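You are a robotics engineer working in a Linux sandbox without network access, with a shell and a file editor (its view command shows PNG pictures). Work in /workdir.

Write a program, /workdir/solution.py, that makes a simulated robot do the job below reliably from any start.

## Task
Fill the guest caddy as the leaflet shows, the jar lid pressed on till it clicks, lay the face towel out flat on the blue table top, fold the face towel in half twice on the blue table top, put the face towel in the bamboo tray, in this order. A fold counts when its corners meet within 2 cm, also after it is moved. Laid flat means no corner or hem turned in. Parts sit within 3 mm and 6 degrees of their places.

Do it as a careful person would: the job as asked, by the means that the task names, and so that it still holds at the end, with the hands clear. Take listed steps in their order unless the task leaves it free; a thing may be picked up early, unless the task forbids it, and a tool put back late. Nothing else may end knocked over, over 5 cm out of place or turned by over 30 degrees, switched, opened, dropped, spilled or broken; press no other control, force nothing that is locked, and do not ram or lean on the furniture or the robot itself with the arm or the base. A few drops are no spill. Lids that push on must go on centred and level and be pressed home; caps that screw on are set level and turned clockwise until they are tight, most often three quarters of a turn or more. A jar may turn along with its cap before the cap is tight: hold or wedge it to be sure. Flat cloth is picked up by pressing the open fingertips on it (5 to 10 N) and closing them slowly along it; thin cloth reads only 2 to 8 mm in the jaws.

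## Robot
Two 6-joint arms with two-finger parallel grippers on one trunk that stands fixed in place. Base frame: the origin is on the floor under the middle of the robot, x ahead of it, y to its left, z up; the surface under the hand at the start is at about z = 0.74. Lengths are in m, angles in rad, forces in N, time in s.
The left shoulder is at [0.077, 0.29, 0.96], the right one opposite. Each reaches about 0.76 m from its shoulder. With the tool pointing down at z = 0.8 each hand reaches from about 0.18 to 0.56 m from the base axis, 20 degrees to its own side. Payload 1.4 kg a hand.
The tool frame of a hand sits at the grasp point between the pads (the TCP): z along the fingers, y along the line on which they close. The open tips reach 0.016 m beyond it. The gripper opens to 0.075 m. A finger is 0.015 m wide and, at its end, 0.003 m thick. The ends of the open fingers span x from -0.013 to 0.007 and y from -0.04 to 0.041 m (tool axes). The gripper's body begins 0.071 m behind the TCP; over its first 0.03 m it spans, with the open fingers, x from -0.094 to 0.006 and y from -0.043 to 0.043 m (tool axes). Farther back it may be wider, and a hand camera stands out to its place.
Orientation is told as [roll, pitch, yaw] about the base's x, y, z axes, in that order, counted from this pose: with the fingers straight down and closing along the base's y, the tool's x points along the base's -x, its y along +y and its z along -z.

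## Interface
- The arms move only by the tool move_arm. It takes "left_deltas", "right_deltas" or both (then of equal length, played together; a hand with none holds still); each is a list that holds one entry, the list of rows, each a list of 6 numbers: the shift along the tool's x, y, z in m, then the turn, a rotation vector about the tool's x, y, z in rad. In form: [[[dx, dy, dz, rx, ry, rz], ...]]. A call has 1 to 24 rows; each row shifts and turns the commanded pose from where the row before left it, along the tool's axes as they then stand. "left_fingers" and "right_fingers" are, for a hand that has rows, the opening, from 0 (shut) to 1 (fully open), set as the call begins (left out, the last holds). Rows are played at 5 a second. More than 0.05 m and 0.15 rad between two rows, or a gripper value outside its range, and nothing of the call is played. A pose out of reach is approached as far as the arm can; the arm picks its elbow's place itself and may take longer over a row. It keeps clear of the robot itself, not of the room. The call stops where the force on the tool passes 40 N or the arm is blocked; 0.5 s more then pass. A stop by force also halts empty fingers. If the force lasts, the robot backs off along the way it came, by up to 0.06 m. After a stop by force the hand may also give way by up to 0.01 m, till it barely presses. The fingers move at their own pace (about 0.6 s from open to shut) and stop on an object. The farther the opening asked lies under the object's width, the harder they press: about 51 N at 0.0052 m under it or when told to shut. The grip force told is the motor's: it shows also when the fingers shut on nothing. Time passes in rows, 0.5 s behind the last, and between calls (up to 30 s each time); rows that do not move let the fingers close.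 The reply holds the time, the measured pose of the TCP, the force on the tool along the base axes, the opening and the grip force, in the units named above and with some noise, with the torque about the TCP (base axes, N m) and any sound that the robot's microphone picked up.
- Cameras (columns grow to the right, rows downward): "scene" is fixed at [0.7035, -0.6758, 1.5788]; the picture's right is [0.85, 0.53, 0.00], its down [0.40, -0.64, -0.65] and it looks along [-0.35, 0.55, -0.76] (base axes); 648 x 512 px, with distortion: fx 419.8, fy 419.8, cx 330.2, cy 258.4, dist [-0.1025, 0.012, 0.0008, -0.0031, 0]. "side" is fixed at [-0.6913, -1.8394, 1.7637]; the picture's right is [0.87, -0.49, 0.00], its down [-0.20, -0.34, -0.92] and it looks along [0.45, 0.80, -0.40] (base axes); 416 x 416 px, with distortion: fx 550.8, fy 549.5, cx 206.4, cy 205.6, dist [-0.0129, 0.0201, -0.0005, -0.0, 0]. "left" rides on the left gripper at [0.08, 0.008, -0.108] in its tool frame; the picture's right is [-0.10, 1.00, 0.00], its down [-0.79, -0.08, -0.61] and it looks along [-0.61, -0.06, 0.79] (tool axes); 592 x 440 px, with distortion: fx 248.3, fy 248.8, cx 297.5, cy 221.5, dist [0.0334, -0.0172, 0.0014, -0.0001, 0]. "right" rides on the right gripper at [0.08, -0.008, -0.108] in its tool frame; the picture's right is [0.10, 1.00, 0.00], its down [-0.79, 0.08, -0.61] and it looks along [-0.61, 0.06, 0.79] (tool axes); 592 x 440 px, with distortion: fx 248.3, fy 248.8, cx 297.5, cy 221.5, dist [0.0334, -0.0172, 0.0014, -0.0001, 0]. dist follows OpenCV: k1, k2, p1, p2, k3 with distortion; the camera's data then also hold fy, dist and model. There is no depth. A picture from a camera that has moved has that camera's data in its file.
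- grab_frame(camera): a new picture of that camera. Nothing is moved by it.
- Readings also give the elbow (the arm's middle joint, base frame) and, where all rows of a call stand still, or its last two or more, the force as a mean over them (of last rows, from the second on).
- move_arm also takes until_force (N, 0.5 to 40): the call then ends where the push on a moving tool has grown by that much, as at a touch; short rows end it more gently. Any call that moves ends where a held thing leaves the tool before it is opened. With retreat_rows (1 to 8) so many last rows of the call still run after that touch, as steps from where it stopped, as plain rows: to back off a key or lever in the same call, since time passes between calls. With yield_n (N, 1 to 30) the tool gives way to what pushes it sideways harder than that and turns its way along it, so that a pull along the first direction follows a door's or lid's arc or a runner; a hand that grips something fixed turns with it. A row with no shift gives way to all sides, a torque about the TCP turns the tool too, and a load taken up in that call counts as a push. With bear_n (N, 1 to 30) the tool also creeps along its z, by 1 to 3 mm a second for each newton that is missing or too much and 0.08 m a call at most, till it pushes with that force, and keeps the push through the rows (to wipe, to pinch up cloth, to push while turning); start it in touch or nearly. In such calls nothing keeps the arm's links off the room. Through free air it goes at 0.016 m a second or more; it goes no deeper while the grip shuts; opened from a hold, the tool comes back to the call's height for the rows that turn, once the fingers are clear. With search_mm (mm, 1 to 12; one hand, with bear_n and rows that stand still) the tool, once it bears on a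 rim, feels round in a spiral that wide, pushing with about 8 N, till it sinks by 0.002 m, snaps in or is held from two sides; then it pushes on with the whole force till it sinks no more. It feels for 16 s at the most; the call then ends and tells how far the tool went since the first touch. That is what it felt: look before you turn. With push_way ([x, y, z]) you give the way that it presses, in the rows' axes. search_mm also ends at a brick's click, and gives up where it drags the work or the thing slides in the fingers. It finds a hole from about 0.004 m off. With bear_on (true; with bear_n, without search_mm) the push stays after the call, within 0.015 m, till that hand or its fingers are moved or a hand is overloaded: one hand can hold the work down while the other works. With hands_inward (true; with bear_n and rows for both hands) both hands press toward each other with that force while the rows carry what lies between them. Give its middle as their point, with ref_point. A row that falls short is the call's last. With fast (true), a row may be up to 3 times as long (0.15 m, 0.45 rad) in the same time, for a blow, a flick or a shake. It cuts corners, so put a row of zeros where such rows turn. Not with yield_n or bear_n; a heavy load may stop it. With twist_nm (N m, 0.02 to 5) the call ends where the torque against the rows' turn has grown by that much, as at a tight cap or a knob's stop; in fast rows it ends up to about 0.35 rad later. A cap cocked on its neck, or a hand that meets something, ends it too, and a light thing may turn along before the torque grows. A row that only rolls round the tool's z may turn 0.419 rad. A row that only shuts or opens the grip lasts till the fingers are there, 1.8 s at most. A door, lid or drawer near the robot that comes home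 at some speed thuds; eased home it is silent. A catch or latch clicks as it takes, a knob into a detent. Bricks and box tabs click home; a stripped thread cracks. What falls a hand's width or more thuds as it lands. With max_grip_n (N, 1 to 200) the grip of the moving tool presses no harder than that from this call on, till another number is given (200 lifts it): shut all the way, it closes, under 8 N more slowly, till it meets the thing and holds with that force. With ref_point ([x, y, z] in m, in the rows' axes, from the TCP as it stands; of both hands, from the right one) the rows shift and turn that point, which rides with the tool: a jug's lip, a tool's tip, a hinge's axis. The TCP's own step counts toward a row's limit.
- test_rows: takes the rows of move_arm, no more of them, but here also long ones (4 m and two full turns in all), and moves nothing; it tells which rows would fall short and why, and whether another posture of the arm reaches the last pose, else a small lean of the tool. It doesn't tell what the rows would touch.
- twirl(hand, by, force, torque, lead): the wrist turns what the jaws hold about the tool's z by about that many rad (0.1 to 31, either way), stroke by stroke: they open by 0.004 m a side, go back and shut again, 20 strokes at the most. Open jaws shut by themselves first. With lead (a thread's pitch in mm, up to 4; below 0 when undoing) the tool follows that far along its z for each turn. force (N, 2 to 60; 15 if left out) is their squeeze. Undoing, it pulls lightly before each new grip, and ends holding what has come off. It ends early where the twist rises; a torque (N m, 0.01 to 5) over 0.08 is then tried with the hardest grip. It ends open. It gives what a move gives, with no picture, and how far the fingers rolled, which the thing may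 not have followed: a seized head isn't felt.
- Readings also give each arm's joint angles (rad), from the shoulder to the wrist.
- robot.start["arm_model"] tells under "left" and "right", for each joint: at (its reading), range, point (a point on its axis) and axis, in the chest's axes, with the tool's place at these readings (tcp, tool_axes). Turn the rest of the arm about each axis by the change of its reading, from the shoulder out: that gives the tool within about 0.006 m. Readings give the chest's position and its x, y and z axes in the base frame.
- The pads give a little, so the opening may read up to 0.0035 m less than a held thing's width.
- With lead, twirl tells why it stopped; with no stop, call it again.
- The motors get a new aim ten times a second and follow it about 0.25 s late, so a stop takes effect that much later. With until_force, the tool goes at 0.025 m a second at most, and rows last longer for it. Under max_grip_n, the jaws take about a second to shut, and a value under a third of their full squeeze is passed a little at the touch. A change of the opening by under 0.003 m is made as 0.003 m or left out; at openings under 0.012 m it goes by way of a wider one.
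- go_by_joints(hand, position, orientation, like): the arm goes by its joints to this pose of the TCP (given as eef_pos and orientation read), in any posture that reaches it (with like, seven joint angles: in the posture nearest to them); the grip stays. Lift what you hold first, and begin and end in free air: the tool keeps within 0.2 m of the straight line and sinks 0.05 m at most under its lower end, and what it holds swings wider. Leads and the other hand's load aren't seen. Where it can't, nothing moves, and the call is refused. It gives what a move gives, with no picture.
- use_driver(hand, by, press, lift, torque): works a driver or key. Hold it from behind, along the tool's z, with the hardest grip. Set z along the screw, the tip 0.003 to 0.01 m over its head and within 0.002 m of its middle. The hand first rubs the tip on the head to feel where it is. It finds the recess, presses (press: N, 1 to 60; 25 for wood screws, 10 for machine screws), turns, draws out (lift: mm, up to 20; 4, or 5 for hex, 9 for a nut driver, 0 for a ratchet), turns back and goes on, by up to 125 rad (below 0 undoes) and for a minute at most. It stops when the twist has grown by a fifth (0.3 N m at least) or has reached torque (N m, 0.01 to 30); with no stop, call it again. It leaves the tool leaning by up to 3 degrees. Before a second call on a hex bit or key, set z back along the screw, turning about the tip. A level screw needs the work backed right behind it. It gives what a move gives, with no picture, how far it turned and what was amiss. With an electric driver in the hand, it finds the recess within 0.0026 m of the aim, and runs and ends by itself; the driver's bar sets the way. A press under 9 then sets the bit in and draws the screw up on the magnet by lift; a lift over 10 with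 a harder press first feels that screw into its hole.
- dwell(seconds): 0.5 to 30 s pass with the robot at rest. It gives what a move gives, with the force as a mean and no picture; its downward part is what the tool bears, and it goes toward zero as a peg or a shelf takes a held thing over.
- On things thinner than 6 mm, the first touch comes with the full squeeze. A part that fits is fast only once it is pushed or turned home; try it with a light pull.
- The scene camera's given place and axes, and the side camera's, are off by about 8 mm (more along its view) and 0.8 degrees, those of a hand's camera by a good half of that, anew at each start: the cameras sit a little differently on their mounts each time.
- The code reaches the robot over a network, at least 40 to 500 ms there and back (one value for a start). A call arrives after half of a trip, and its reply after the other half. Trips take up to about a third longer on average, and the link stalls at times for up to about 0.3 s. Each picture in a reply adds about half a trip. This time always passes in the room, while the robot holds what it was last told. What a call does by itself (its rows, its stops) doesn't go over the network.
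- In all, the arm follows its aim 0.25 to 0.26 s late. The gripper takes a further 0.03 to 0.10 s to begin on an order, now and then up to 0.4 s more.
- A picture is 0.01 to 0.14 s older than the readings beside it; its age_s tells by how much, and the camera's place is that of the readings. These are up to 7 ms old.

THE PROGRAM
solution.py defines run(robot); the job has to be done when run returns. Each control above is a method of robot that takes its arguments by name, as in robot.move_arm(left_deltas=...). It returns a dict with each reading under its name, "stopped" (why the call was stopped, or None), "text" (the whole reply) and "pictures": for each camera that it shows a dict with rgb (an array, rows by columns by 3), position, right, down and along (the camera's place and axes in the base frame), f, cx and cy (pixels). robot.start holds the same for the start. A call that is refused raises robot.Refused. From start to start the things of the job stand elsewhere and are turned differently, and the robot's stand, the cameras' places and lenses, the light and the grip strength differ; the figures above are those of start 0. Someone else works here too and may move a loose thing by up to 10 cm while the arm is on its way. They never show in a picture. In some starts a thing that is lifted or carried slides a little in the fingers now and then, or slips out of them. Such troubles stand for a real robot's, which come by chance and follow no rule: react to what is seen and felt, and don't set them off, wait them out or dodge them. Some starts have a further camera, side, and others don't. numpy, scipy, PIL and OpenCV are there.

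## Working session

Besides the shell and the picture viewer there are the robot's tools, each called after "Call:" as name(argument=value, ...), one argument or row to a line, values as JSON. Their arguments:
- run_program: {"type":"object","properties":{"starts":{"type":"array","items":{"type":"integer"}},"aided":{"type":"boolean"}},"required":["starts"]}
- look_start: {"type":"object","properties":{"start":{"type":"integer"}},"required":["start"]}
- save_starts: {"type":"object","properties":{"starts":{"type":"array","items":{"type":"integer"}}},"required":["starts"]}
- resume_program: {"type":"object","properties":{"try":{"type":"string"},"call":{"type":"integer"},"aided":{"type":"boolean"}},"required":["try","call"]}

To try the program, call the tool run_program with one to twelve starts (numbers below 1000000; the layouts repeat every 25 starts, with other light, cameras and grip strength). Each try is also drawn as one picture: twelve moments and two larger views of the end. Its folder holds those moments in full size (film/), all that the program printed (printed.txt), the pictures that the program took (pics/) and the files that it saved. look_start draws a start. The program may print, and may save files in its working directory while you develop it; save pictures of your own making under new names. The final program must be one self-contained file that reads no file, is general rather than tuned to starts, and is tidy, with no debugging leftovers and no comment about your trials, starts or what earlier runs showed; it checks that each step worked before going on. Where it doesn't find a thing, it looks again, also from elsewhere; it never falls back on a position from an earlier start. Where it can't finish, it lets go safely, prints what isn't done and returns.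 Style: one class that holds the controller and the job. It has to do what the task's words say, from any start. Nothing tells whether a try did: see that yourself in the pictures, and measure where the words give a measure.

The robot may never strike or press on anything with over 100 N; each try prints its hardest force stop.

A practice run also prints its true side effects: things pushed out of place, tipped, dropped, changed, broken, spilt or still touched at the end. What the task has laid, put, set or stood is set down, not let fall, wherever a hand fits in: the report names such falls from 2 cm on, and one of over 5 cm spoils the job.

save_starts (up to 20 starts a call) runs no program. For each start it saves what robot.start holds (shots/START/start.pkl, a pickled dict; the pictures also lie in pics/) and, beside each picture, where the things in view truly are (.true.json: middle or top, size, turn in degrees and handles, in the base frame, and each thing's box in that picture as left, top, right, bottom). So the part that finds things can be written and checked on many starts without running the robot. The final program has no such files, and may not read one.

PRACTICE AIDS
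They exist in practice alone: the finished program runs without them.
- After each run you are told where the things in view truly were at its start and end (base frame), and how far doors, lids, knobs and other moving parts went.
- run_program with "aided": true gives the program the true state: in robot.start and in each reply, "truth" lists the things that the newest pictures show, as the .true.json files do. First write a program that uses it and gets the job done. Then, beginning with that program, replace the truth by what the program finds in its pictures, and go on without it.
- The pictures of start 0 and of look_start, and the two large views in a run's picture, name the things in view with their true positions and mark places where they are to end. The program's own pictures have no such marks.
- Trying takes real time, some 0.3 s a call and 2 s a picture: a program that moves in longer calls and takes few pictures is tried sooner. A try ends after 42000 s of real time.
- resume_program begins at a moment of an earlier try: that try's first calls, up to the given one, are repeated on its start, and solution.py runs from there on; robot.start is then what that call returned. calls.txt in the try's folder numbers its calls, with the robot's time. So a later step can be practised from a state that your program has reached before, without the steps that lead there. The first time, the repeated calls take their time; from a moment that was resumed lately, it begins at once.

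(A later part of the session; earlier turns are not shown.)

```bash
cd /workdir/dev; cp -r ../src /workdir/dev/src_050; cat > /tmp/e.py <<'E'
import sys; sys.path.insert(0,'/workdir/dev')
from ed import edit
edit('src/10_geom.py',
('''def wrap(angle''','''def yaw_of(axes):
    """The way that a hand faces, or that a standing or lying thing points."""
    return heading(axes[:, 1]) - np.pi / 2


def wrap(angle'''))
edit('src/20_shapes.py',
('"purple": (0.38, 0.38, 0.22, 0.22)','"purple": (0.35, 0.32, 0.21, 0.28)'),
('''"lid": shape(["purple"], [[circle(0.023, 0.0), circle(0.023, 0.015)]], (0.023, 0.023, 0.015)),''',
 '''"lid": shape(["purple"], [[circle(0.0235, 0.0), circle(0.0235, 0.015)]], (0.023, 0.023, 0.015)),'''),
("ring(0.028 - d, 0.0185 - d, 0.005 - d, z, 16)","ring(0.0282 - d, 0.0187 - d, 0.005 - d, z, 16)"),
('''    return Record(height=height, depth=depth, bed=bed, force=force,
                  grips=[Record(width=width, turn=turn, aside=aside) for width, turn, aside in grips],
''','''    grips = [Record(width=width, turn=turn, aside=aside, rights=False) for width, turn, aside in grips]
    return Record(height=height, depth=depth, bed=bed, force=force, grips=grips,
                  righting=Record(**{**vars(grips[0]), "rights": True}),
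'''),
('''for side in (1, -1)]),
         "soap"''','''for side in (1, -1)], force=35.0),
         "soap"'''),
('''ROOMY = 0.004''','''TOPPLES = ("jar", "bottle", "mug")
ROOMY = 0.004'''),
('''def on_table(x, y):''','''def posed(name, pose, z, lying=False):
    """A thing with its middle over the pose's x and y; it stands at the level z, or lies there
    with its top the way of the pose's yaw."""
    if not lying:
        return Record(p=at(pose, z), axes=yawed(pose[2]))
    radius, _, length = SHAPES[name].size
    axes = yawed(pose[2]) @ rot([0.0, np.pi / 2, 0.0])
    return Record(p=at(pose, z + radius - 0.0007) - axes[:, 2] * length / 2, axes=axes)


def lies(thing):
    return thing.axes[2, 2] < 0.5


def on_table(x, y):'''))
edit('src/30_vision.py',
('''def locate(view''','''    def climb(''','''def locate(view, name, seeds, hidden, z=TABLE, lying=False):
    """The pose near one of the seeds (x, y, yaw) at which the thing fits best."""
    mask = colour_mask(view, SHAPES[name].colours)
    lever = SHAPES[name].size[:2].max()
    moves = np.diag([1.0, 1.0, 1.0 / lever])[:3 if SHAPES[name].period or lying else 2]

    def score(pose):
        thing = posed(name, pose, z, lying)
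        value, shown = overlap(view, name, mask, hidden, thing.p, thing.axes)
        return value - 0.3 * max(0.0, 0.8 - shown)

'''),
("    return Record(p=at(pose, z), axes=yawed(pose[2]), score=value)","    return Record(**vars(posed(name, pose, z, lying)), seed=pose, score=value)"),
("def blob_seeds(view, name, hidden, allowed, z=TABLE):","def blob_seeds(view, name, hidden, allowed, z=TABLE, lying=False):"),
('''    yaws = np.arange(0.0, min(model.period, np.pi), np.pi / 8) if model.period else [0.0]
    places = on_plane(view, pixels, z + model.size[2] / 2)
''','''    yaws = np.arange(0.0, min(model.period or 0.1, np.pi), np.pi / 8)
    if lying:
        yaws = np.arange(0.0, 2 * np.pi, np.pi / 6)
    places = on_plane(view, pixels, z + (model.size[0] if lying else model.size[2] / 2))
'''))
edit('src/37_body.py',
('''TRUNK = solid(''','''TOP = solid(np.array([0.5, 0.0, TABLE - 0.1]), np.eye(3), (0.5, 1.0, 0.1))
TRUNK = solid('''))
edit('src/50_core.py',
("        self.table_front = self.leaflet = self.heap = None\n","        self.table_front = self.leaflet = self.heap = None\n        self.had_mishap = False\n"))
edit('src/57_plan.py',
("        solids += [self.heap] if self.heap else []\n","        solids += [self.heap] * bool(self.heap) + [TOP] * bool(self.held)\n"),
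('''    def travel(self''','''            leeway, paths = max(''','''    def ways(self, goals):
        """Paths to the goals, the lowest first; a part is rather carried round things than over."""
        yield {hand: [goal] for hand, goal in goals.items()}
        if self.held and list(goals) == ["left"]:
            (p, axes), (end, end_axes) = self.pose("left"), goals["left"]
            aside = at(turned_left(unit((end - p)[:2])), 0.0)
            for shift, share in product((0.0, 0.05, -0.05, 0.1, -0.1), (0.7, 0.5, 0.3, 0.0)):
                spot = p + share * (end - p) + shift * aside
                turned = rot(share * rotvec(end_axes @ axes.T)) @ axes
                via = [(at(spot, z), turned) for z in (p[2], max(p[2], end[2]))]
                if spot[0] > self.near_edge() + 0.03 and self.reaches("left", *via):
                    yield {"left": [*via, goals["left"]]}
        for level in np.arange(0.8, 1.01, 0.02) if self.held else (0.82, 0.86, 0.9, 0.95, 1.0):
            yield {hand: [self.lifted(hand, pose, level) for pose in (self.pose(hand), goal)] + [goal]
                   for hand, goal in goals.items()}

    def near_edge(self):
        return max(self.table_front or 0.0, STAND.half[0] - 0.02)

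    def travel(self, goals, opening=None):
        """Takes hands to their poses by the lowest way that is clear."""
        fingers = None if opening is None else dict.fromkeys(goals, opening)
        width = opening or max(self.reading[hand + "_opening"] for hand in goals)
        for _ in range(2):
            ways = []
            for paths in self.ways(goals):
                ways.append((self.leeway(paths, width), paths))
                if ways[-1][0] >= 0:
                    break
'''),
("            stop = self.move(paths, fingers=fingers)\n","            stop = self.move(paths, 0.02 if self.held else 0.035, fingers=fingers)\n"),
("            if not stop or all(norm(self.pose(hand)[0] - goals[hand][0]) < 0.012 for hand in goals):","            if not stop or all(norm(self.pose(hand)[0] - goals[hand][0]) < 0.012 for hand in goals):"))
edit('src/60_find.py',
('''    def see_part(self''','''    def find(self''','''    def see_part(self, views, name, near=None):
        """Finds a part, anywhere or near a place; tells if it did.  After a mishap it may lie on
        its side."""
        def allowed(x, y):
            point = np.array([[x, y, TABLE + 0.01]])
            return (self.near_edge() < x < self.things["caddy"].p[0] + 0.2 and -0.3 < y < 0.68
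                    and gaps(point, self.solids(*SHAPES)).min() > 0.0
                    and (near is None or norm(point[0, :2] - near[:2]) < 0.16))

        def seeds(view, z, lying):
            if z == seat.p[2]:
                return [(*seat.p[:2], yaw_of(seat.axes))]
            return [seed for seed in blob_seeds(view, name, self.covered(view, name), allowed, z, lying)
                    if z == TABLE or self.level(name, np.array(seed)) > TABLE]

        def best_near(view, poses, z, lying):
            looks, hidden = self.appearance(view, name, z)
            return locate(view, looks, poses, hidden, z, lying)

        best, seat = Record(score=0.55), self.seat(name)
        stances = [(z, False) for z in (TABLE, TABLE + SHAPES["caddy"].size[2], seat.p[2])]
        for stance in stances + [(TABLE, True)] * (self.had_mishap and name in TOPPLES):
            found = []
            for view in views:
                thing = best_near(view, seeds(view, *stance), *stance)
                if (thing and thing.score > 0.4 and self.level(name, thing.seed) == stance[0]
                        and all(norm(thing.p - other.p) > 0.01 for other in found)):
                    found.append(thing)
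            for thing in found:
                again = [best_near(view, [thing.seed], *stance) for view in views]
                scores = [a.score if norm(a.p - thing.p) < 0.02 else 0.0 for a in again if a]
                thing.score = np.mean(sorted(scores)[-2:])
                if thing.score > best.score:
                    best = self.things[name] = thing
        return best.score > 0.55

    def fit_part(self, view, name, least=0.4):
        """Sharpens a part's place by its outline in a near view; tells if it fits.  Of a lying
        part it also finds which end is the top."""
        thing = self.things[name]
        starts, turn = [thing], 0.1 if SHAPES[name].period or lies(thing) else 1e-4
        if lies(thing):
            starts.append(Record(p=thing.p + SHAPES[name].size[2] * thing.axes[:, 2],
                                 axes=yawed(np.pi) @ thing.axes))
        spread = np.diag([0.004, 0.004, turn, 0.004, 0.004, 0.0007]) ** 2
        looks, hidden = self.appearance(view, name, thing.p[2])
        fit, start = max(((fit_closely(view, looks, start.p, start.axes, spread, hidden), start)
                          for start in starts), key=lambda pair: pair[0].count)
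        if fit.share > least:
            self.things[name] = Record(p=at(fit.p, thing.p[2]), axes=yawed(fit.twist[2]) @ start.axes)
        return fit.share > least

    def leans(self, view, name):
        """Whether a part in its seat rides on an edge."""
        thing = self.things[name]
        looks, hidden = self.appearance(view, name, thing.p[2])
        spread = np.diag([0.1] * 3 + [0.004] * 3) ** 2
        return norm(fit_closely(view, looks, thing.p, thing.axes, spread, hidden).twist[:2]) > 0.11

'''))
E
python /tmp/e.py; cat > ../src/65_parts.py <<'E'

    # ------------------------------------------------------------------------ planning holds

    def seat(self, name):
        """The pose in which a part belongs."""
        caddy, (along, height) = self.things["caddy"], SEATS[name]
        return Record(p=caddy.p + caddy.axes @ [0.0, along, height], axes=caddy.axes)

    def obstacles(self, name, thing, but=()):
        """What the hand has to keep off as it holds a part at a place, cloth included."""
        near = self.cloth[norm(self.cloth - thing.p[:2]) < 0.06]
        bed = HOLDS[name].bed if thing.p[2] > TABLE and not lies(thing) else ()
        return self.solids(name, *but, *bed) + [
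            solid(at(xy, TABLE), np.eye(3), (0.006, 0.006, 0.025), 0.006) for xy in near]

    def hold_pose(self, name, thing, grip, yaw, pitch):
        axes, height = tool_axes(yaw, pitch), HOLDS[name].height
        if grip.rights:
            return thing.p + (height + 0.008) * thing.axes[:, 2] - 0.01 * axes[:, 2], axes
        height += 0.01 * max(0.0, np.sin(pitch)) + 0.003 * (name == "soap" and thing.p[2] > TABLE)
        return thing.p + height * UP + grip.aside * axes[:, 1] - axes @ PAD, axes

    def sightline(self, pose, point, solids):
        """The gap beside the left camera's line of sight to a point."""
        line = np.linspace(pose[0] + pose[1] @ self.cameras["left"][0], point, 15)
        return min(gaps(line, solids).min(), gaps(line, [STAND]).min() - 0.015)

    def best_hold(self, name, thing, grip, pitch, taking=False, but=()):
        """How much room the left hand has at best round a part, and its yaw for that."""
        facing, rise = self.bearing("left", thing.p), HOLDS[name].rise
        yaws = facing + np.arange(-2.0, 2.01, 0.2)
        if SHAPES[name].period:
            yaws = yaw_of(thing.axes) + grip.turn + np.array([0.0, np.pi])
        if lies(thing):
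            yaws = yaw_of(thing.axes) + np.array([np.pi * (pitch > 0)])
        best, solids = (-1.0, 0.0), self.obstacles(name, thing, but)
        opening = min(grip.width + (0.024 if taking else 0.01), OPENING)
        for yaw in sorted(wrap(yaws - facing) + facing, key=lambda y: abs(y - facing / 2)):
            bias = 0.001 * abs(yaw - facing / 2)
            pose = self.hold_pose(name, thing, grip, yaw, pitch)
            room = min(0.01, gaps(HAND_BODY @ pose[1].T + pose[0], [TOP])[0] - 0.003)
            if taking:
                top = thing.p + SHAPES[name].size[2] * thing.axes[:, 2]
                room = min(room, self.sightline(raised(pose, rise), top, solids))
            if room > max(0.0, best[0] + bias):
                best = max(best, (min(room, self.room("left", pose, opening, rise, solids)) - bias, yaw))
        return best

    def plan_hold(self, name, goal, least=0.001, but=()):
        """The grip, and the hand's yaw and pitch at the part and at the goal; None where they
        leave less than the least room.  A lying part is turned up about the jaws' line."""
        plans, thing = [], self.things[name]
        for i, grip in enumerate([HOLDS[name].righting] if lies(thing) else HOLDS[name].grips):
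            for pitch in PITCHES:
                put_pitch = pitch + grip.rights * (-np.pi / 2 if pitch > 0 else np.pi / 2)
                take, yaw = self.best_hold(name, thing, grip, pitch, True, but)
                put, put_yaw = self.best_hold(name, goal, grip, put_pitch) if take > least else (0, 0)
                if put > least:
                    pose = self.hold_pose(name, goal, grip, put_yaw, put_pitch)
                    stretch = max(0.0, 1.1 - reach(self.true_arm("left"), *pose)[0][2])
                    value = min(take, put) + 0.2 * (take + put) - 0.01 * stretch \
                        - 0.006 * max(abs(pitch), abs(put_pitch)) - 0.004 * bool(i)
                    plans.append(Record(grip=grip, yaw=yaw, pitch=pitch, put_yaw=put_yaw,
                                        put_pitch=put_pitch, value=value))
            if any(plan.value > 0.006 for plan in plans):
                break
        return max(plans, key=lambda plan: plan.value, default=None)

    def free_places(self, name):
        """Places on the table where a part may wait, the freest first."""
        caddy, solids = self.things["caddy"], self.solids(*[name] * lies(self.things[name]))

        def freedom(xy):
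            return min(0.09, gaps(at(xy, TABLE + 0.01)[None], solids).min(),
                       *norm(self.cloth - xy)) - 0.1 * norm(xy - self.things[name].p[:2])

        places = np.array(list(product(np.arange(max(self.near_edge() + 0.07, 0.28), 0.52, 0.03),
                                       caddy.p[1] + np.arange(-0.3, 0.2, 0.03))))
        return [Record(p=at(xy, TABLE), axes=caddy.axes)
                for xy in sorted(places, key=freedom, reverse=True)[:12]]

    # ------------------------------------------------------------------------ handling parts

    def approach(self, name, goal):
        """Brings the open hand over a part, till a picture from there shows it where it should be.
        Gives the plan for its hold."""
        for _ in range(4):
            if name not in self.things:
                self.find([name])
            plan, before = self.plan_hold(name, goal), self.things[name]
            if plan is None:
                raise Trouble(f"no room to take the {name}")
            pose = self.hold_pose(name, before, plan.grip, plan.yaw, plan.pitch)
            self.travel({"left": raised(pose, HOLDS[name].rise)}, min(OPENING, plan.grip.width + 0.024))
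            view = self.look("left")
            if not self.fit_part(view, name, 0.6):
                if not self.see_part([view], name, before.p):
                    del self.things[name]
                    continue
                self.fit_part(view, name)
            thing = self.things[name]
            if lies(thing) != lies(before):
                break
            turn = wrap(yaw_of(thing.axes) - yaw_of(before.axes), np.pi)
            turn *= bool(SHAPES[name].period or lies(thing))
            if norm(thing.p - before.p) < 0.008 and abs(turn) < 0.2:
                plan.yaw += turn
                return plan
        raise Trouble(f"the {name} is not as it seemed")

    def pick(self, name, goal):
        """Takes a part up in a hold that also suits its goal."""
        hand, hold, plan = "left", HOLDS[name], self.approach(name, goal)
        pose = self.hold_pose(name, self.things[name], plan.grip, plan.yaw, plan.pitch)
        stop = self.go(hand, raised(pose, hold.rise - 0.005), raised(pose, 0.001), step=0.015)
        self.settle(hand, pose, 0.002)
        aimed_at = self.things[name]
        if stop or not self.fit_part(self.look(hand), name) \
                or norm(self.things[name].p - aimed_at.p) > 0.012:
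            raise Trouble(stop or f"the {name} is not between the fingers")
        (p, axes), thing = self.pose(hand), self.things[name]
        self.grip({hand: 0.0}, max_grip_n=hold.force)
        squared = yawed(wrap(yaw_of(axes) - plan.grip.turn - yaw_of(thing.axes), np.pi)) @ thing.axes
        middle = (thing.p + hold.height * thing.axes[:, 2] - p) @ axes * [1, 0, 1]
        self.held[name] = Record(
            hand=hand, plan=plan, axes=axes.T @ squared,
            p=middle - [0.0, plan.grip.aside, 0.0] - hold.height * squared[:, 2] @ axes)
        lift = 0.016 + hold.depth * (thing.p[2] == self.seat(name).p[2])
        stop = self.has(name) and self.go(hand, raised(pose, lift), step=0.008)
        if stop or not self.has(name):
            raise Trouble(stop or f"missed the {name}")

    def has(self, name):
        """Whether the jaws stand as wide as the part that they are meant to hold."""
        width = self.held[name].plan.grip.width
        return abs(self.reading["left_opening"] - width + 0.001) < min(0.005, 0.55 * width)

    def see_held(self, view, name):
        """Finds where the part sits in the fingers, in which it may have slid or swung."""
        held, turn = self.held[name], np.kron(np.eye(2), view.tool)
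        p, axes = view.tcp + view.tool @ held.p, view.tool @ held.axes
        hidden, rocks = self.covered(view, *SEATS), 0.01 + abs(held.plan.grip.aside)
        firm, slid = (
            fit_closely(view, name, p, axes, turn @ np.diag(spread) ** 2 @ turn.T, hidden, shifts)
            for spread, shifts in (([rocks, 0.015, 0.02, 0.003, 0.0007, 0.002], (0.0, 0.004, -0.004)),
                                   ([rocks, 0.1, 0.02, 0.006, 0.0007, 0.006], (0.0, 0.007, -0.007, 0.014))))
        swung = norm(slid.twist[:3]) > 0.09 and slid.count > firm.count
        fit = slid if swung or slid.count > 1.12 * firm.count else firm
        if fit.share < 0.4 or not self.has(name):
            raise Trouble(f"the {name} is not where it was in the fingers")
        held.p, held.axes = (fit.p - view.tcp) @ view.tool, view.tool.T @ fit.axes

    def carry_pose(self, name, goal):
        """The pose of the hand that has the held part at the goal."""
        held = self.held[name]
        axes = goal.axes @ held.axes.T
        turn = wrap(held.plan.put_yaw - yaw_of(axes))
        if SHAPES[name].period:
            turn = np.pi * round(turn / np.pi)
        axes = yawed(turn) @ axes
        return goal.p - axes @ held.p, axes

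    def release(self, name):
        """Opens the left hand's fingers a little and lifts them clear."""
        opening = np.clip(self.reading["left_opening"] + 0.011, 0.018, OPENING)
        self.grip({"left": opening})
        if self.reading["left_opening"] < opening - 0.005:
            raise Trouble(f"the fingers have no room to let go of the {name}")
        del self.held[name]
        pose, rise = self.pose("left"), HOLDS[name].rise
        self.go("left", raised(pose, rise - 0.02), self.lifted("left", pose, pose[0][2] + rise), step=0.015)

    def set_down(self, name, place):
        """Stands the held part on the table."""
        self.travel({"left": raised(self.carry_pose(name, place), 0.02)})
        with suppress(Trouble):
            self.see_held(self.look("left"), name)
        if self.go("left", self.carry_pose(name, place), step=0.006, press=4.0, rest=1):
            raise Trouble(f"could not set the {name} down")
        self.go("left", self.pose("left"))
        self.things[name] = place
        self.release(name)

    def set_aside(self, name, least):
        """Stands a part up at a free place, if there is that much room; tells if it did."""
        for place in self.free_places(name)[::2]:
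            if self.plan_hold(name, place, least):
                self.pick(name, place)
                self.set_down(name, place)
                return True
        return False

    def make_room(self, name, least):
        """Sets aside a part that keeps the hand from this one, or else this one itself; tells
        if it did."""
        loose = [other for other in SEATS if other in self.things and other not in self.seated]
        loose.sort(key=lambda other: norm(self.things[other].p - self.things[name].p))
        goal = self.free_places(name)[0] if lies(self.things[name]) else self.seat(name)
        hindering = [other for other in loose[1:4] if self.plan_hold(name, goal, least, [other])]
        return any(self.set_aside(other, least) for other in hindering + loose[:3])

    def stand_up(self, name):
        """Has a good look at a part that seems to have fallen over, and stands it up again."""
        self.travel({"left": self.vantage("left", self.things[name].p + circle(0.08, 0.0))}, OPENING)
        view = self.look("left")
        if not (self.see_part([view], name, self.things[name].p) and self.fit_part(view, name)):
            del self.things[name]
        elif lies(self.things[name]) and not (self.set_aside(name, 0.002) or self.make_room(name, 0.002)):
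            raise Trouble(f"no room to stand the {name} up")

    def insert(self, name):
        """Lines the held part up just over its seat and lowers it; anew where it does not go home."""
        hand, depth = "left", HOLDS[name].depth
        for nudge in NUDGES:
            for _ in range(3):
                goal = raised(self.carry_pose(name, self.seat(name)), depth + 0.016)
                self.travel({hand: goal})
                view = self.look(hand)
                self.see_held(view, name)
                if "caddy" not in view.landmarks:
                    self.travel({hand: self.vantage(hand, self.things["caddy"].p + circle(0.13, 0.0))})
                    self.look(hand)
                elif norm(self.carry_pose(name, self.seat(name))[0] - goal[0]) < depth + 0.024:
                    break
            else:
                raise Trouble("the caddy does not stay in sight")
            for over in (0.009, 0.004):
                p, axes = self.carry_pose(name, self.seat(name))
                pose = p + at(axes[:2, :2] @ nudge, 0.0), axes
                self.go(hand, raised(pose, depth + over), step=0.005, rest=1)
                if over > 0.005:
                    self.see_held(self.look(hand), name)
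            self.settle(hand, raised(pose, depth + over), 0.001, 5)
            if self.goes_home(name, pose):
                return self.release(name)
            self.go(hand, raised(pose, depth + 0.012), step=0.008)
        raise Trouble(f"the {name} does not go into its seat")

    def goes_home(self, name, pose):
        """Lowers the part; the lid has to click and the others to sink in.  The soap has no walls
        to guide it, so it is lined up just clear of the dish's floor."""
        def sunk():
            if name == "lid":
                return "snap" in "".join(self.heard)
            return self.pose(hand)[0][2] < pose[0][2] + 0.0028

        hand, self.heard = "left", []
        if name == "soap":
            pose = raised(pose, 0.003)
            self.go(hand, pose, step=0.004, rest=1)
            self.settle(hand, pose, 0.001, 8)
            return norm((self.pose(hand)[0] - pose[0]) * [1, 1, 0.5]) < 0.0014
        self.go(hand, pose, step=0.005, press=3.0, rest=1)
        for force in (12.0, 18.0, 24.0, 30.0) * (name == "lid"):
            if not sunk():
                self.go(hand, self.pose(hand), press=force, rest=1)
        home = sunk()
        self.go(hand, self.pose(hand))
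        return home

    def check_seated(self, name):
        """Looks at the part that was just let go; from farther off too, where it does not show."""
        for again in (False, True):
            self.things[name] = self.seat(name)
            if again:
                self.travel({"left": self.vantage("left", self.seat(name).p + circle(0.06, 0.0))})
            view = self.look("left")
            self.things[name] = self.seat(name)
            if self.fit_part(view, name):
                break
        else:
            del self.things[name]
            raise Trouble(f"the {name} is not in its seat")
        thing, seat = self.things[name], self.seat(name)
        askew = norm(thing.p - seat.p) > (0.0025 if name == "soap" else 0.006)
        if SHAPES[name].period:
            askew |= abs(wrap(yaw_of(thing.axes) - yaw_of(seat.axes), np.pi)) > 0.08 or self.leans(view, name)
        if askew:
            raise Trouble(f"the {name} is not right in its seat")
        self.seated.append(name)

    def free_hand(self):
        """After a mishap: sets down what the left hand still has, and lifts the hand clear."""
        for name in list(self.held):
            self.grip({"left": 0.0}, max_grip_n=HOLDS[name].force)
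            plan = self.held[name].plan
            for place in self.free_places(name) * self.has(name):
                room, plan.put_yaw = self.best_hold(name, place, plan.grip, plan.put_pitch)
                if room > 0.003:
                    self.go("left", raised(self.pose("left"), HOLDS[name].depth + 0.006), step=0.008)
                    return self.set_down(name, place)
            del self.things[name]
            self.release(name)
        if self.pose("left")[0][2] < 0.85:
            self.go("left", self.lifted("left", self.pose("left"), 0.86), step=0.015)

    def seat_part(self, name):
        for attempt in range(12):
            try:
                self.free_hand()
                if name not in self.things:
                    self.find([name])
                least = ROOMY if attempt < 2 else 0.001
                if lies(self.things[name]):
                    self.stand_up(name)
                elif self.plan_hold(name, self.seat(name), least) or not self.make_room(name, least):
                    self.pick(name, self.seat(name))
                    self.insert(name)
                    return self.check_seated(name)
            except Trouble as trouble:
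                self.had_mishap = True
                print("Caddy:", trouble)
        raise Trouble(f"the {name} is not in its seat")
E
cat > /tmp/e.py <<'E'
import sys; sys.path.insert(0,'/workdir/dev')
from ed import edit
edit('dev/lib.py',("vars(J).setdefault('lag',","vars(J).setdefault('had_mishap',False); vars(J).setdefault('lag',"))
edit('dev/t_plan3.py',("J.make_room(n)","J.make_room(n,ROOMY if a<2 else .001)"))
edit('dev/spy.py',("lambda J, r, v, n: f'{versus","lambda J, r, v, n, *a: f'{versus"),("HOLDS[n].grips.index(r.grip)","(HOLDS[n].grips + [HOLDS[n].righting]).index(r.grip)"),("== 'pick' else None","== 'approach' else None"),("spy('make_room', lambda J, r, n:","spy('leans', lambda J, r, v, n: f'{n} {r} {mm(FIT[0].twist)}')\nspy('make_room', lambda J, r, n, *a:"),
("spy('see_held', lambda J, r, v, n: f'{n} twist {mm(FIT[0].twist[:3] @ v.tool)} {mm(FIT[0].twist[3:] @ v.tool)} {fitted()} {v.landmarks} est rel seat {mm((FIT[0].p - J.seat(n).p) @ J.seat(n).axes)} {in_seat(J, n)}')",
"spy('see_held', lambda J, r, v, n: f'{n} ' + ' '.join(f\"{'*' * (norm(v.tcp + v.tool @ J.held[n].p - f.p) < 1e-6)}{f.share:.2f}/{f.count} {np.round(np.r_[f.twist[:3] @ v.tool, f.twist[3:] @ v.tool][[1, 3, 5]] * 1000).astype(int).tolist()}\" for f in FIT[1::-1]) + f' {v.landmarks} E {mm((v.tcp + v.tool @ J.held[n].p - J.seat(n).p) @ J.seat(n).axes)} {in_seat(J, n)}')"),
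("FIT[0] = _fc(*a, **k); return FIT[0]","FIT[:] = _fc(*a, **k), FIT[0]; return FIT[0]"),
("f\"true rel seat {mm","f\"T {mm"),
("'%.2f z%.3f' % (J.things[n].score, J.things[n].p[2])","'%.2f z%.3f' % (J.things[n].score, J.things[n].p[2]) + ' LYING' * int(lies(J.things[n]))"),
("for _n in ('travel', 'pick',","spy('move', lambda J, r, paths, *a, **k: ('carry ' + str([np.round(p * 1000).astype(int).tolist() for p, _ in paths['left']])) if J.held and inspect.stack()[2].function == 'travel' and len(paths['left']) > 1 else None)\nfor _n in ('travel', 'pick', 'approach', 'stand_up',"))
edit('dev/x20.py',("in_seat(J, n)[13:]","in_seat(J, n)[1:]"))
E
python /tmp/e.py; python t_plan3.py
```

```text
Traceback (most recent call last):
  File "/workdir/dev/t_plan3.py", line 14, in <module>
    if not J.make_room(n,ROOMY if a<2 else .001): out.append('noroom'); break
           ~~~~~~~~~~~^^^^^^^^^^^^^^^^^^^^^^^^^^
  File "/tmp/all.py", line 1706, in make_room
    return any(self.set_aside(other, least) for other in hindering + loose[:3])
  File "/tmp/all.py", line 1706, in <genexpr>
    return any(self.set_aside(other, least) for other in hindering + loose[:3])
               ~~~~~~~~~~~~~~^^^^^^^^^^^^^^
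  File "/tmp/all.py", line 1692, in set_aside
    for place in self.free_places(name)[::2]:
                 ~~~~~~~~~~~~~~~~^^^^^^
  File "/tmp/all.py", line 1577, in free_places
    caddy, solids = self.things["caddy"], self.solids(*[name] * lies(self.things[name]))
                                                       ~~~~~~~^~~~~~~~~~~~~~~~~~~~~~~~~
TypeError: can't multiply sequence by non-int of type 'numpy.bool'
```

```bash
cd /workdir; ls; ls src dev | head -150; wc -l src/*
```

```text
__pycache__
dev
pics
runs
shots
solution.py
src
start0
view
dev:
base.py
build.sh
cam.py
colstat.py
drops.py
e1.py
e2.py
e3.py
ed.py
errm.py
f1p.py
f2.py
firsts.py
fits.pkl
folds.py
harness.py
hp.py
lays.py
ld.py
lg.sh
lib.py
mk_held.py
montage.py
pics.py
rs.py
see.sh
seq.sh
sights.py
sim.py
smoke.py
snaps.sh
spy.py
src_050
src_old_api
stack.py
t_a.py
t_arms.py
t_cl.py
t_cl2.py
t_cor.py
t_dry.py
t_err.py
t_filt.py
t_fing.py
t_flip.py
t_fric.py
t_hang.py
t_heap.py
t_held.py
t_kp.py
t_lag.py
t_lag2.py
t_lag3.py
t_lay.py
t_lays.py
t_leaf.py
t_miss.py
t_near.py
t_ov.py
t_own.py
t_pe.py
t_pin.py
t_plan.py
t_plan2.py
t_plan3.py
t_press.py
t_put.py
t_raw.py
t_room.py
t_sc.py
t_seat.py
t_self.py
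t_self2.py
t_self3.py
t_top.py
t_tp.py
t_tr.py
t_tr2.py
t_tw.py
t_two.py
tt.py
v0.py
x1.py
x10.py
x11.py
x12.py
x13.py
x14.py
x2.py
x20.py
x21.py
x3.py
x4.py
x5.py
x6.py
x7.py
x8.py
x9.py
xc.py
xr.py
xt.py
xw.py

src:
00_head.py
10_geom.py
20_shapes.py
30_vision.py
35_cloth.py
37_body.py
50_core.py
55_move.py
57_plan.py
60_find.py
65_parts.py
70_towel.py
90_job.py
    27 src/00_head.py
   130 src/10_geom.py
   108 src/20_shapes.py
   318 src/30_vision.py
   200 src/35_cloth.py
   123 src/37_body.py
   216 src/50_core.py
   130 src/55_move.py
   138 src/57_plan.py
   116 src/60_find.py
   313 src/65_parts.py
   485 src/70_towel.py
    30 src/90_job.py
  2334 total
```

```bash
cd /workdir; cat src/00_head.py src/10_geom.py src/20_shapes.py
```

```text
"""Fills the guest caddy, then lays the face towel flat, folds it twice and puts it in the tray.

All poses are in the base frame.  The arms' readings and the cameras' mounts are a few degrees
off, so one Kalman filter learns their errors from the outlines of the caddy and the tray; each
grasp and each insertion is then aimed from a picture taken just before it.
"""
from contextlib import suppress
from functools import partial
from itertools import permutations, product
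from types import SimpleNamespace as Record

import cv2
import numpy as np
from scipy.ndimage import gaussian_filter, gaussian_filter1d, map_coordinates, maximum_filter1d
from scipy.spatial.distance import cdist
from scipy.spatial.transform import Rotation

TABLE = 0.74
UP = np.array([0.0, 0.0, 1.0])
OPENING = 0.075
HANDS = ("left", "right")
SIDE = {"left": 1.0, "right": -1.0}
OTHER = {"left": "right", "right": "left"}


class Trouble(Exception):
    """A step that cannot be done as things stand."""


# ---------------------------------------------------------------------------- geometry

DOWN = np.diag([-1.0, 1.0, -1.0])


def rot(vector):
    return cv2.Rodrigues(np.array(vector, float))[0]


def rotvec(matrix):
    return Rotation.from_matrix(matrix).as_rotvec()


def yawed(angle):
    return rot([0.0, 0.0, angle])


def tool_axes(yaw=0.0, pitch=0.0, roll=0.0):
    """Axes of a hand that faces the way of yaw; its fingers point ahead by pitch, left by roll."""
    return yawed(yaw) @ rot([roll, 0.0, 0.0]) @ rot([0.0, -pitch, 0.0]) @ DOWN


def heading(vector):
    return float(np.arctan2(vector[1], vector[0]))


def yaw_of(axes):
    """The way that a hand faces, or that a standing or lying thing points."""
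    return heading(axes[:, 1]) - np.pi / 2


def wrap(angle, period=2 * np.pi):
    return (angle + period / 2) % period - period / 2


def norm(vector):
    return np.linalg.norm(vector, axis=-1)


def unit(vector):
    return vector / np.maximum(norm(vector), 1e-12)[..., None]


def skew(v):
    return np.array([[0.0, -v[2], v[1]], [v[2], 0.0, -v[0]], [-v[1], v[0], 0.0]])


def at(xy, z):
    return np.array([xy[0], xy[1], z], float)


def turned_left(xy):
    return np.stack([-xy[..., 1], xy[..., 0]], -1)


def ring(half_x, half_y, corner, z, count=32):
    """Points round a rectangle with rounded corners; a circle where all three sizes agree."""
    angles = (np.arange(count) + 0.5) * 2 * np.pi / count
    way = np.column_stack([np.cos(angles), np.sin(angles)])
    xy = np.sign(way) * [half_x - corner, half_y - corner] + corner * way
    return np.column_stack([xy, np.full(count, z)])


def circle(radius, z):
    return ring(radius, radius, radius, z)


def resampled(points, step, closed=True):
    """Evenly spread points along a polyline, and its direction at each."""
    ends = np.roll(points, -1, 0) if closed else points[1:]
    starts = points[:len(ends)]
    lengths = norm(ends - starts)
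    run = np.concatenate([[0.0], np.cumsum(lengths)])
    where = np.arange(step / 2, run[-1], step)
    i = np.searchsorted(run, where, side="right") - 1
    ways = unit(ends - starts)[i]
    return starts[i] + ways * (where - run[i])[:, None], ways


def chain(model, chest):
    """The arm's six joints as lines in the base frame."""
    used = [i for i, axis in enumerate(model["axis"]) if any(axis)]
    return Record(
        used=used, zero=np.array(model["at"])[used], limits=np.array(model["range"])[used],
        points=np.array(model["point"])[used] + chest, axes=unit(np.array(model["axis"])[used]),
        tcp=np.array(model["tcp"]) + chest, tool=rot(rotvec(np.array(model["tool_axes"]).T)))


def forward(arm, q):
    """TCP, tool axes, joint points and joint axes at the angles q."""
    turn, shift = np.eye(3), np.zeros(3)
    points, axes = np.empty((6, 3)), np.empty((6, 3))
    for i in range(6):
        points[i], axes[i] = turn @ arm.points[i] + shift, turn @ arm.axes[i]
        turn = turn @ rot(arm.axes[i] * (q[i] - arm.zero[i]))
        shift = points[i] - turn @ arm.points[i]
    return turn @ arm.tcp + shift, turn @ arm.tool, points, axes


def jacobian(tcp, points, axes):
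    """Turn and shift of the TCP (six rows) for each joint (six columns)."""
    return np.vstack([axes.T, np.cross(axes, tcp - points).T])


def inverse(arm, p, axes, q, margin=0.0):
    """Joint angles for a pose, starting from q, and by how much they miss it."""
    weight = np.array([0.3, 0.3, 0.3, 1.0, 1.0, 1.0])
    low, high = arm.limits[:, 0] + margin, arm.limits[:, 1] - margin
    miss = np.inf
    for _ in range(40):
        tcp, tool, points, lines = forward(arm, q)
        error = weight * np.concatenate([cv2.Rodrigues(axes @ tool.T)[0].ravel(), p - tcp])
        before, miss = miss, norm(error)
        if miss < 5e-5 or abs(before - miss) < 1e-3 * miss:
            break
        slope = weight[:, None] * jacobian(tcp, points, lines)
        step = np.linalg.solve(slope.T @ slope + 1e-4 * np.eye(6), slope.T @ error)
        q = np.clip(q + step * min(1.0, 0.5 / np.abs(step).max()), low, high)
    return q, miss


def reach(arm, p, axes, margin=0.0):
    """Like inverse, from the arm's usual posture turned towards the pose."""
    swing = heading(p - arm.points[0]) - heading(arm.tcp - arm.points[0])
    q = arm.zero.copy()
    q[0] += swing * arm.axes[0, 2]
    q[5] = wrap(q[5] + (heading(axes[:, 1]) - heading(arm.tool[:, 1]) - swing) * arm.axes[5, 2])
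    return inverse(arm, p, axes, q, margin)


# ---------------------------------------------------------------------------- the things

# Colours as log(red / green) and log(blue / green), counted from the table's, with their spread.
COLOURS = {
    "table": (0.0, 0.0, 0.075, 0.075), "white": (0.125, -0.16, 0.09, 0.11),
    "wood": (0.3, -0.53, 0.17, 0.24), "towel": (0.32, -1.15, 0.25, 0.33),
    "pink": (0.45, -0.04, 0.19, 0.16), "purple": (0.35, 0.32, 0.21, 0.28),
    "teal": (-0.65, -0.07, 0.42, 0.18), "dark teal": (-1.05, -0.04, 0.35, 0.25),
    "green": (-0.28, -0.54, 0.22, 0.27),
}


def shape(colours, bodies, size, lines=(), period=None):
    """A thing as convex bodies (their corners), with edges that are bright on their left side.

    size is half its length along x and y, and its height; period is the least turn that
    leaves it looking the same, or None for a round thing.
    """
    edges = [resampled(line, 0.004) for line in lines] or [(np.empty((0, 3)), np.empty((0, 3)))]
    return Record(colours=colours, bodies=[np.vstack(body) for body in bodies], period=period,
                  size=np.array(size), sunk=-1.0, edges=np.vstack([e[0] for e in edges]),
                  ways=np.vstack([e[1] for e in edges]))


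# Where each part belongs: along the caddy's y, and the height of its foot over the table.
SEATS = {"dish": (-0.0315, 0.008), "soap": (-0.0315, 0.024), "jar": (0.0335, 0.008),
         "lid": (0.0335, 0.0545), "bottle": (-0.0945, 0.008), "mug": (0.0935, 0.008)}
RECESSES = {"dish": (0.0367, 0.0267, 0.0005), "jar": (0.0226,) * 3, "bottle": (0.0167,) * 3,
            "mug": (0.0247,) * 3}
SHAPES = {
    "caddy": shape(["wood"], [[ring(0.048, 0.13, 0.0, z, 4) for z in (0.0, 0.022)]],
                   (0.048, 0.13, 0.022), period=2 * np.pi,
                   lines=[ring(0.048, 0.13, 0.0, 0.022, 4)]
                   + [ring(*size, 0.0205)[::-1] + [0, SEATS[part][0], 0]
                      for part, size in RECESSES.items()]),
    "tray": shape(["wood"], [[ring(0.105, 0.105, 0.011, z) for z in (0.0, 0.022)]],
                  (0.105, 0.105, 0.022), period=np.pi / 2,
                  lines=[ring(0.105, 0.105, 0.011, 0.022), ring(0.1, 0.1, 0.007, 0.022)[::-1]]),
    "dish": shape(["white"], [[ring(0.036, 0.026, 0.003, z, 16) for z in (0.001, 0.0255)]],
                  (0.036, 0.026, 0.026), period=np.pi),
    "soap": shape(["pink"], [[ring(0.0282 - d, 0.0187 - d, 0.005 - d, z, 16) for d, z in
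                              ((0.003, 0.0), (0.0, 0.004), (0.0, 0.018), (0.003, 0.022))]],
                  (0.028, 0.0185, 0.022), period=np.pi),
    "jar": shape(["white"], [[circle(0.0218, 0.001), circle(0.0218, 0.043)],
                             [circle(0.0195, 0.043), circle(0.0195, 0.054)]],
                 (0.022, 0.022, 0.054)),
    "lid": shape(["purple"], [[circle(0.0235, 0.0), circle(0.0235, 0.015)]], (0.023, 0.023, 0.015)),
    "bottle": shape(["green", "white"], [[circle(0.0158, 0.0), circle(0.0158, 0.066)],
                                         [circle(0.01, 0.07), circle(0.01, 0.089)]],
                    (0.016, 0.016, 0.089)),
    "mug": shape(["teal", "dark teal"], [[circle(0.024, 0.0), circle(0.027, 0.085)]],
                 (0.027, 0.027, 0.085)),
}


def hold(name, height, depth, grips, bed=("caddy",), force=25.0):
    """How a part is held: the height of the fingers' lowest corner over its foot, how deep it
    goes into its seat, and what the fingers may come near to there.  Each grip is a width, a turn
    of the hand from the part's x, and how far the fingers are beside the part's middle."""
    grips = [Record(width=width, turn=turn, aside=aside, rights=False) for width, turn, aside in grips]
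    return Record(height=height, depth=depth, bed=bed, force=force, grips=grips,
                  righting=Record(**{**vars(grips[0]), "rights": True}),
                  rise=SHAPES[name].size[2] - height + 0.03)


HOLDS = {"dish": hold("dish", 0.017, 0.014, [(0.052, 0.0, 0.0)] + [
             (0.004, turn, side * aside) for turn, aside in ((0.0, 0.024), (np.pi / 2, 0.034))
             for side in (1, -1)], force=35.0),
         "soap": hold("soap", 0.011, 0.01, [(0.037, 0.0, 0.0), (0.056, np.pi / 2, 0.0)],
                      ("caddy", "dish")),
         "jar": hold("jar", 0.028, 0.014, [(0.044, 0.0, 0.0)]),
         "lid": hold("lid", 0.004, 0.008, [(0.046, 0.0, 0.0)], ("jar",), 45.0),
         "bottle": hold("bottle", 0.042, 0.014, [(0.032, 0.0, 0.0)]),
         "mug": hold("mug", 0.064, 0.014, [(0.053, 0.0, 0.0)])}
# What still shows of a part that has sunk into its seat.
SHAPES.update({"sunken " + name: Record(**{**vars(SHAPES[name]), "sunk": part.depth, "bodies": [
    np.maximum(body, [-1.0, -1.0, part.depth]) for body in SHAPES[name].bodies]})
    for name, part in HOLDS.items() if name != "lid"})
TOPPLES = ("jar", "bottle", "mug")
ROOMY = 0.004   # a gap beside the hand that its errors seldom use up
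# Where a part is tried in turn, beside where its seat seems to be, in the hand's x and y.
NUDGES = 0.0015 * np.array([(0, 0), (0, 0), (1, 0), (-1, 0), (0, 1), (0, -1)])

# The open finger on the side of +y as its camera sees it: up the back, over the tip, down the pad.
FINGER_LINE = np.array([
    [0.006, 0.0523, -0.0289], [0.006, 0.0478, -0.0189], [0.006, 0.0444, -0.0089],
    [0.006, 0.0428, 0.0011], [0.007, 0.0401, 0.0111], [0.0072, 0.0375, 0.0111],
    [-0.007, 0.0375, 0.0111], [-0.0146, 0.0375, 0.0031], [-0.0275, 0.0376, -0.0149]])


def posed(name, pose, z, lying=False):
    """A thing with its middle over the pose's x and y; it stands at the level z, or lies there
    with its top the way of the pose's yaw."""
    if not lying:
        return Record(p=at(pose, z), axes=yawed(pose[2]))
    radius, _, length = SHAPES[name].size
    axes = yawed(pose[2]) @ rot([0.0, np.pi / 2, 0.0])
    return Record(p=at(pose, z + radius - 0.0007) - axes[:, 2] * length / 2, axes=axes)


def lies(thing):
    return thing.axes[2, 2] < 0.5


def on_table(x, y):
    return 0.12 < x < 0.85 and -0.8 < y < 0.7
```

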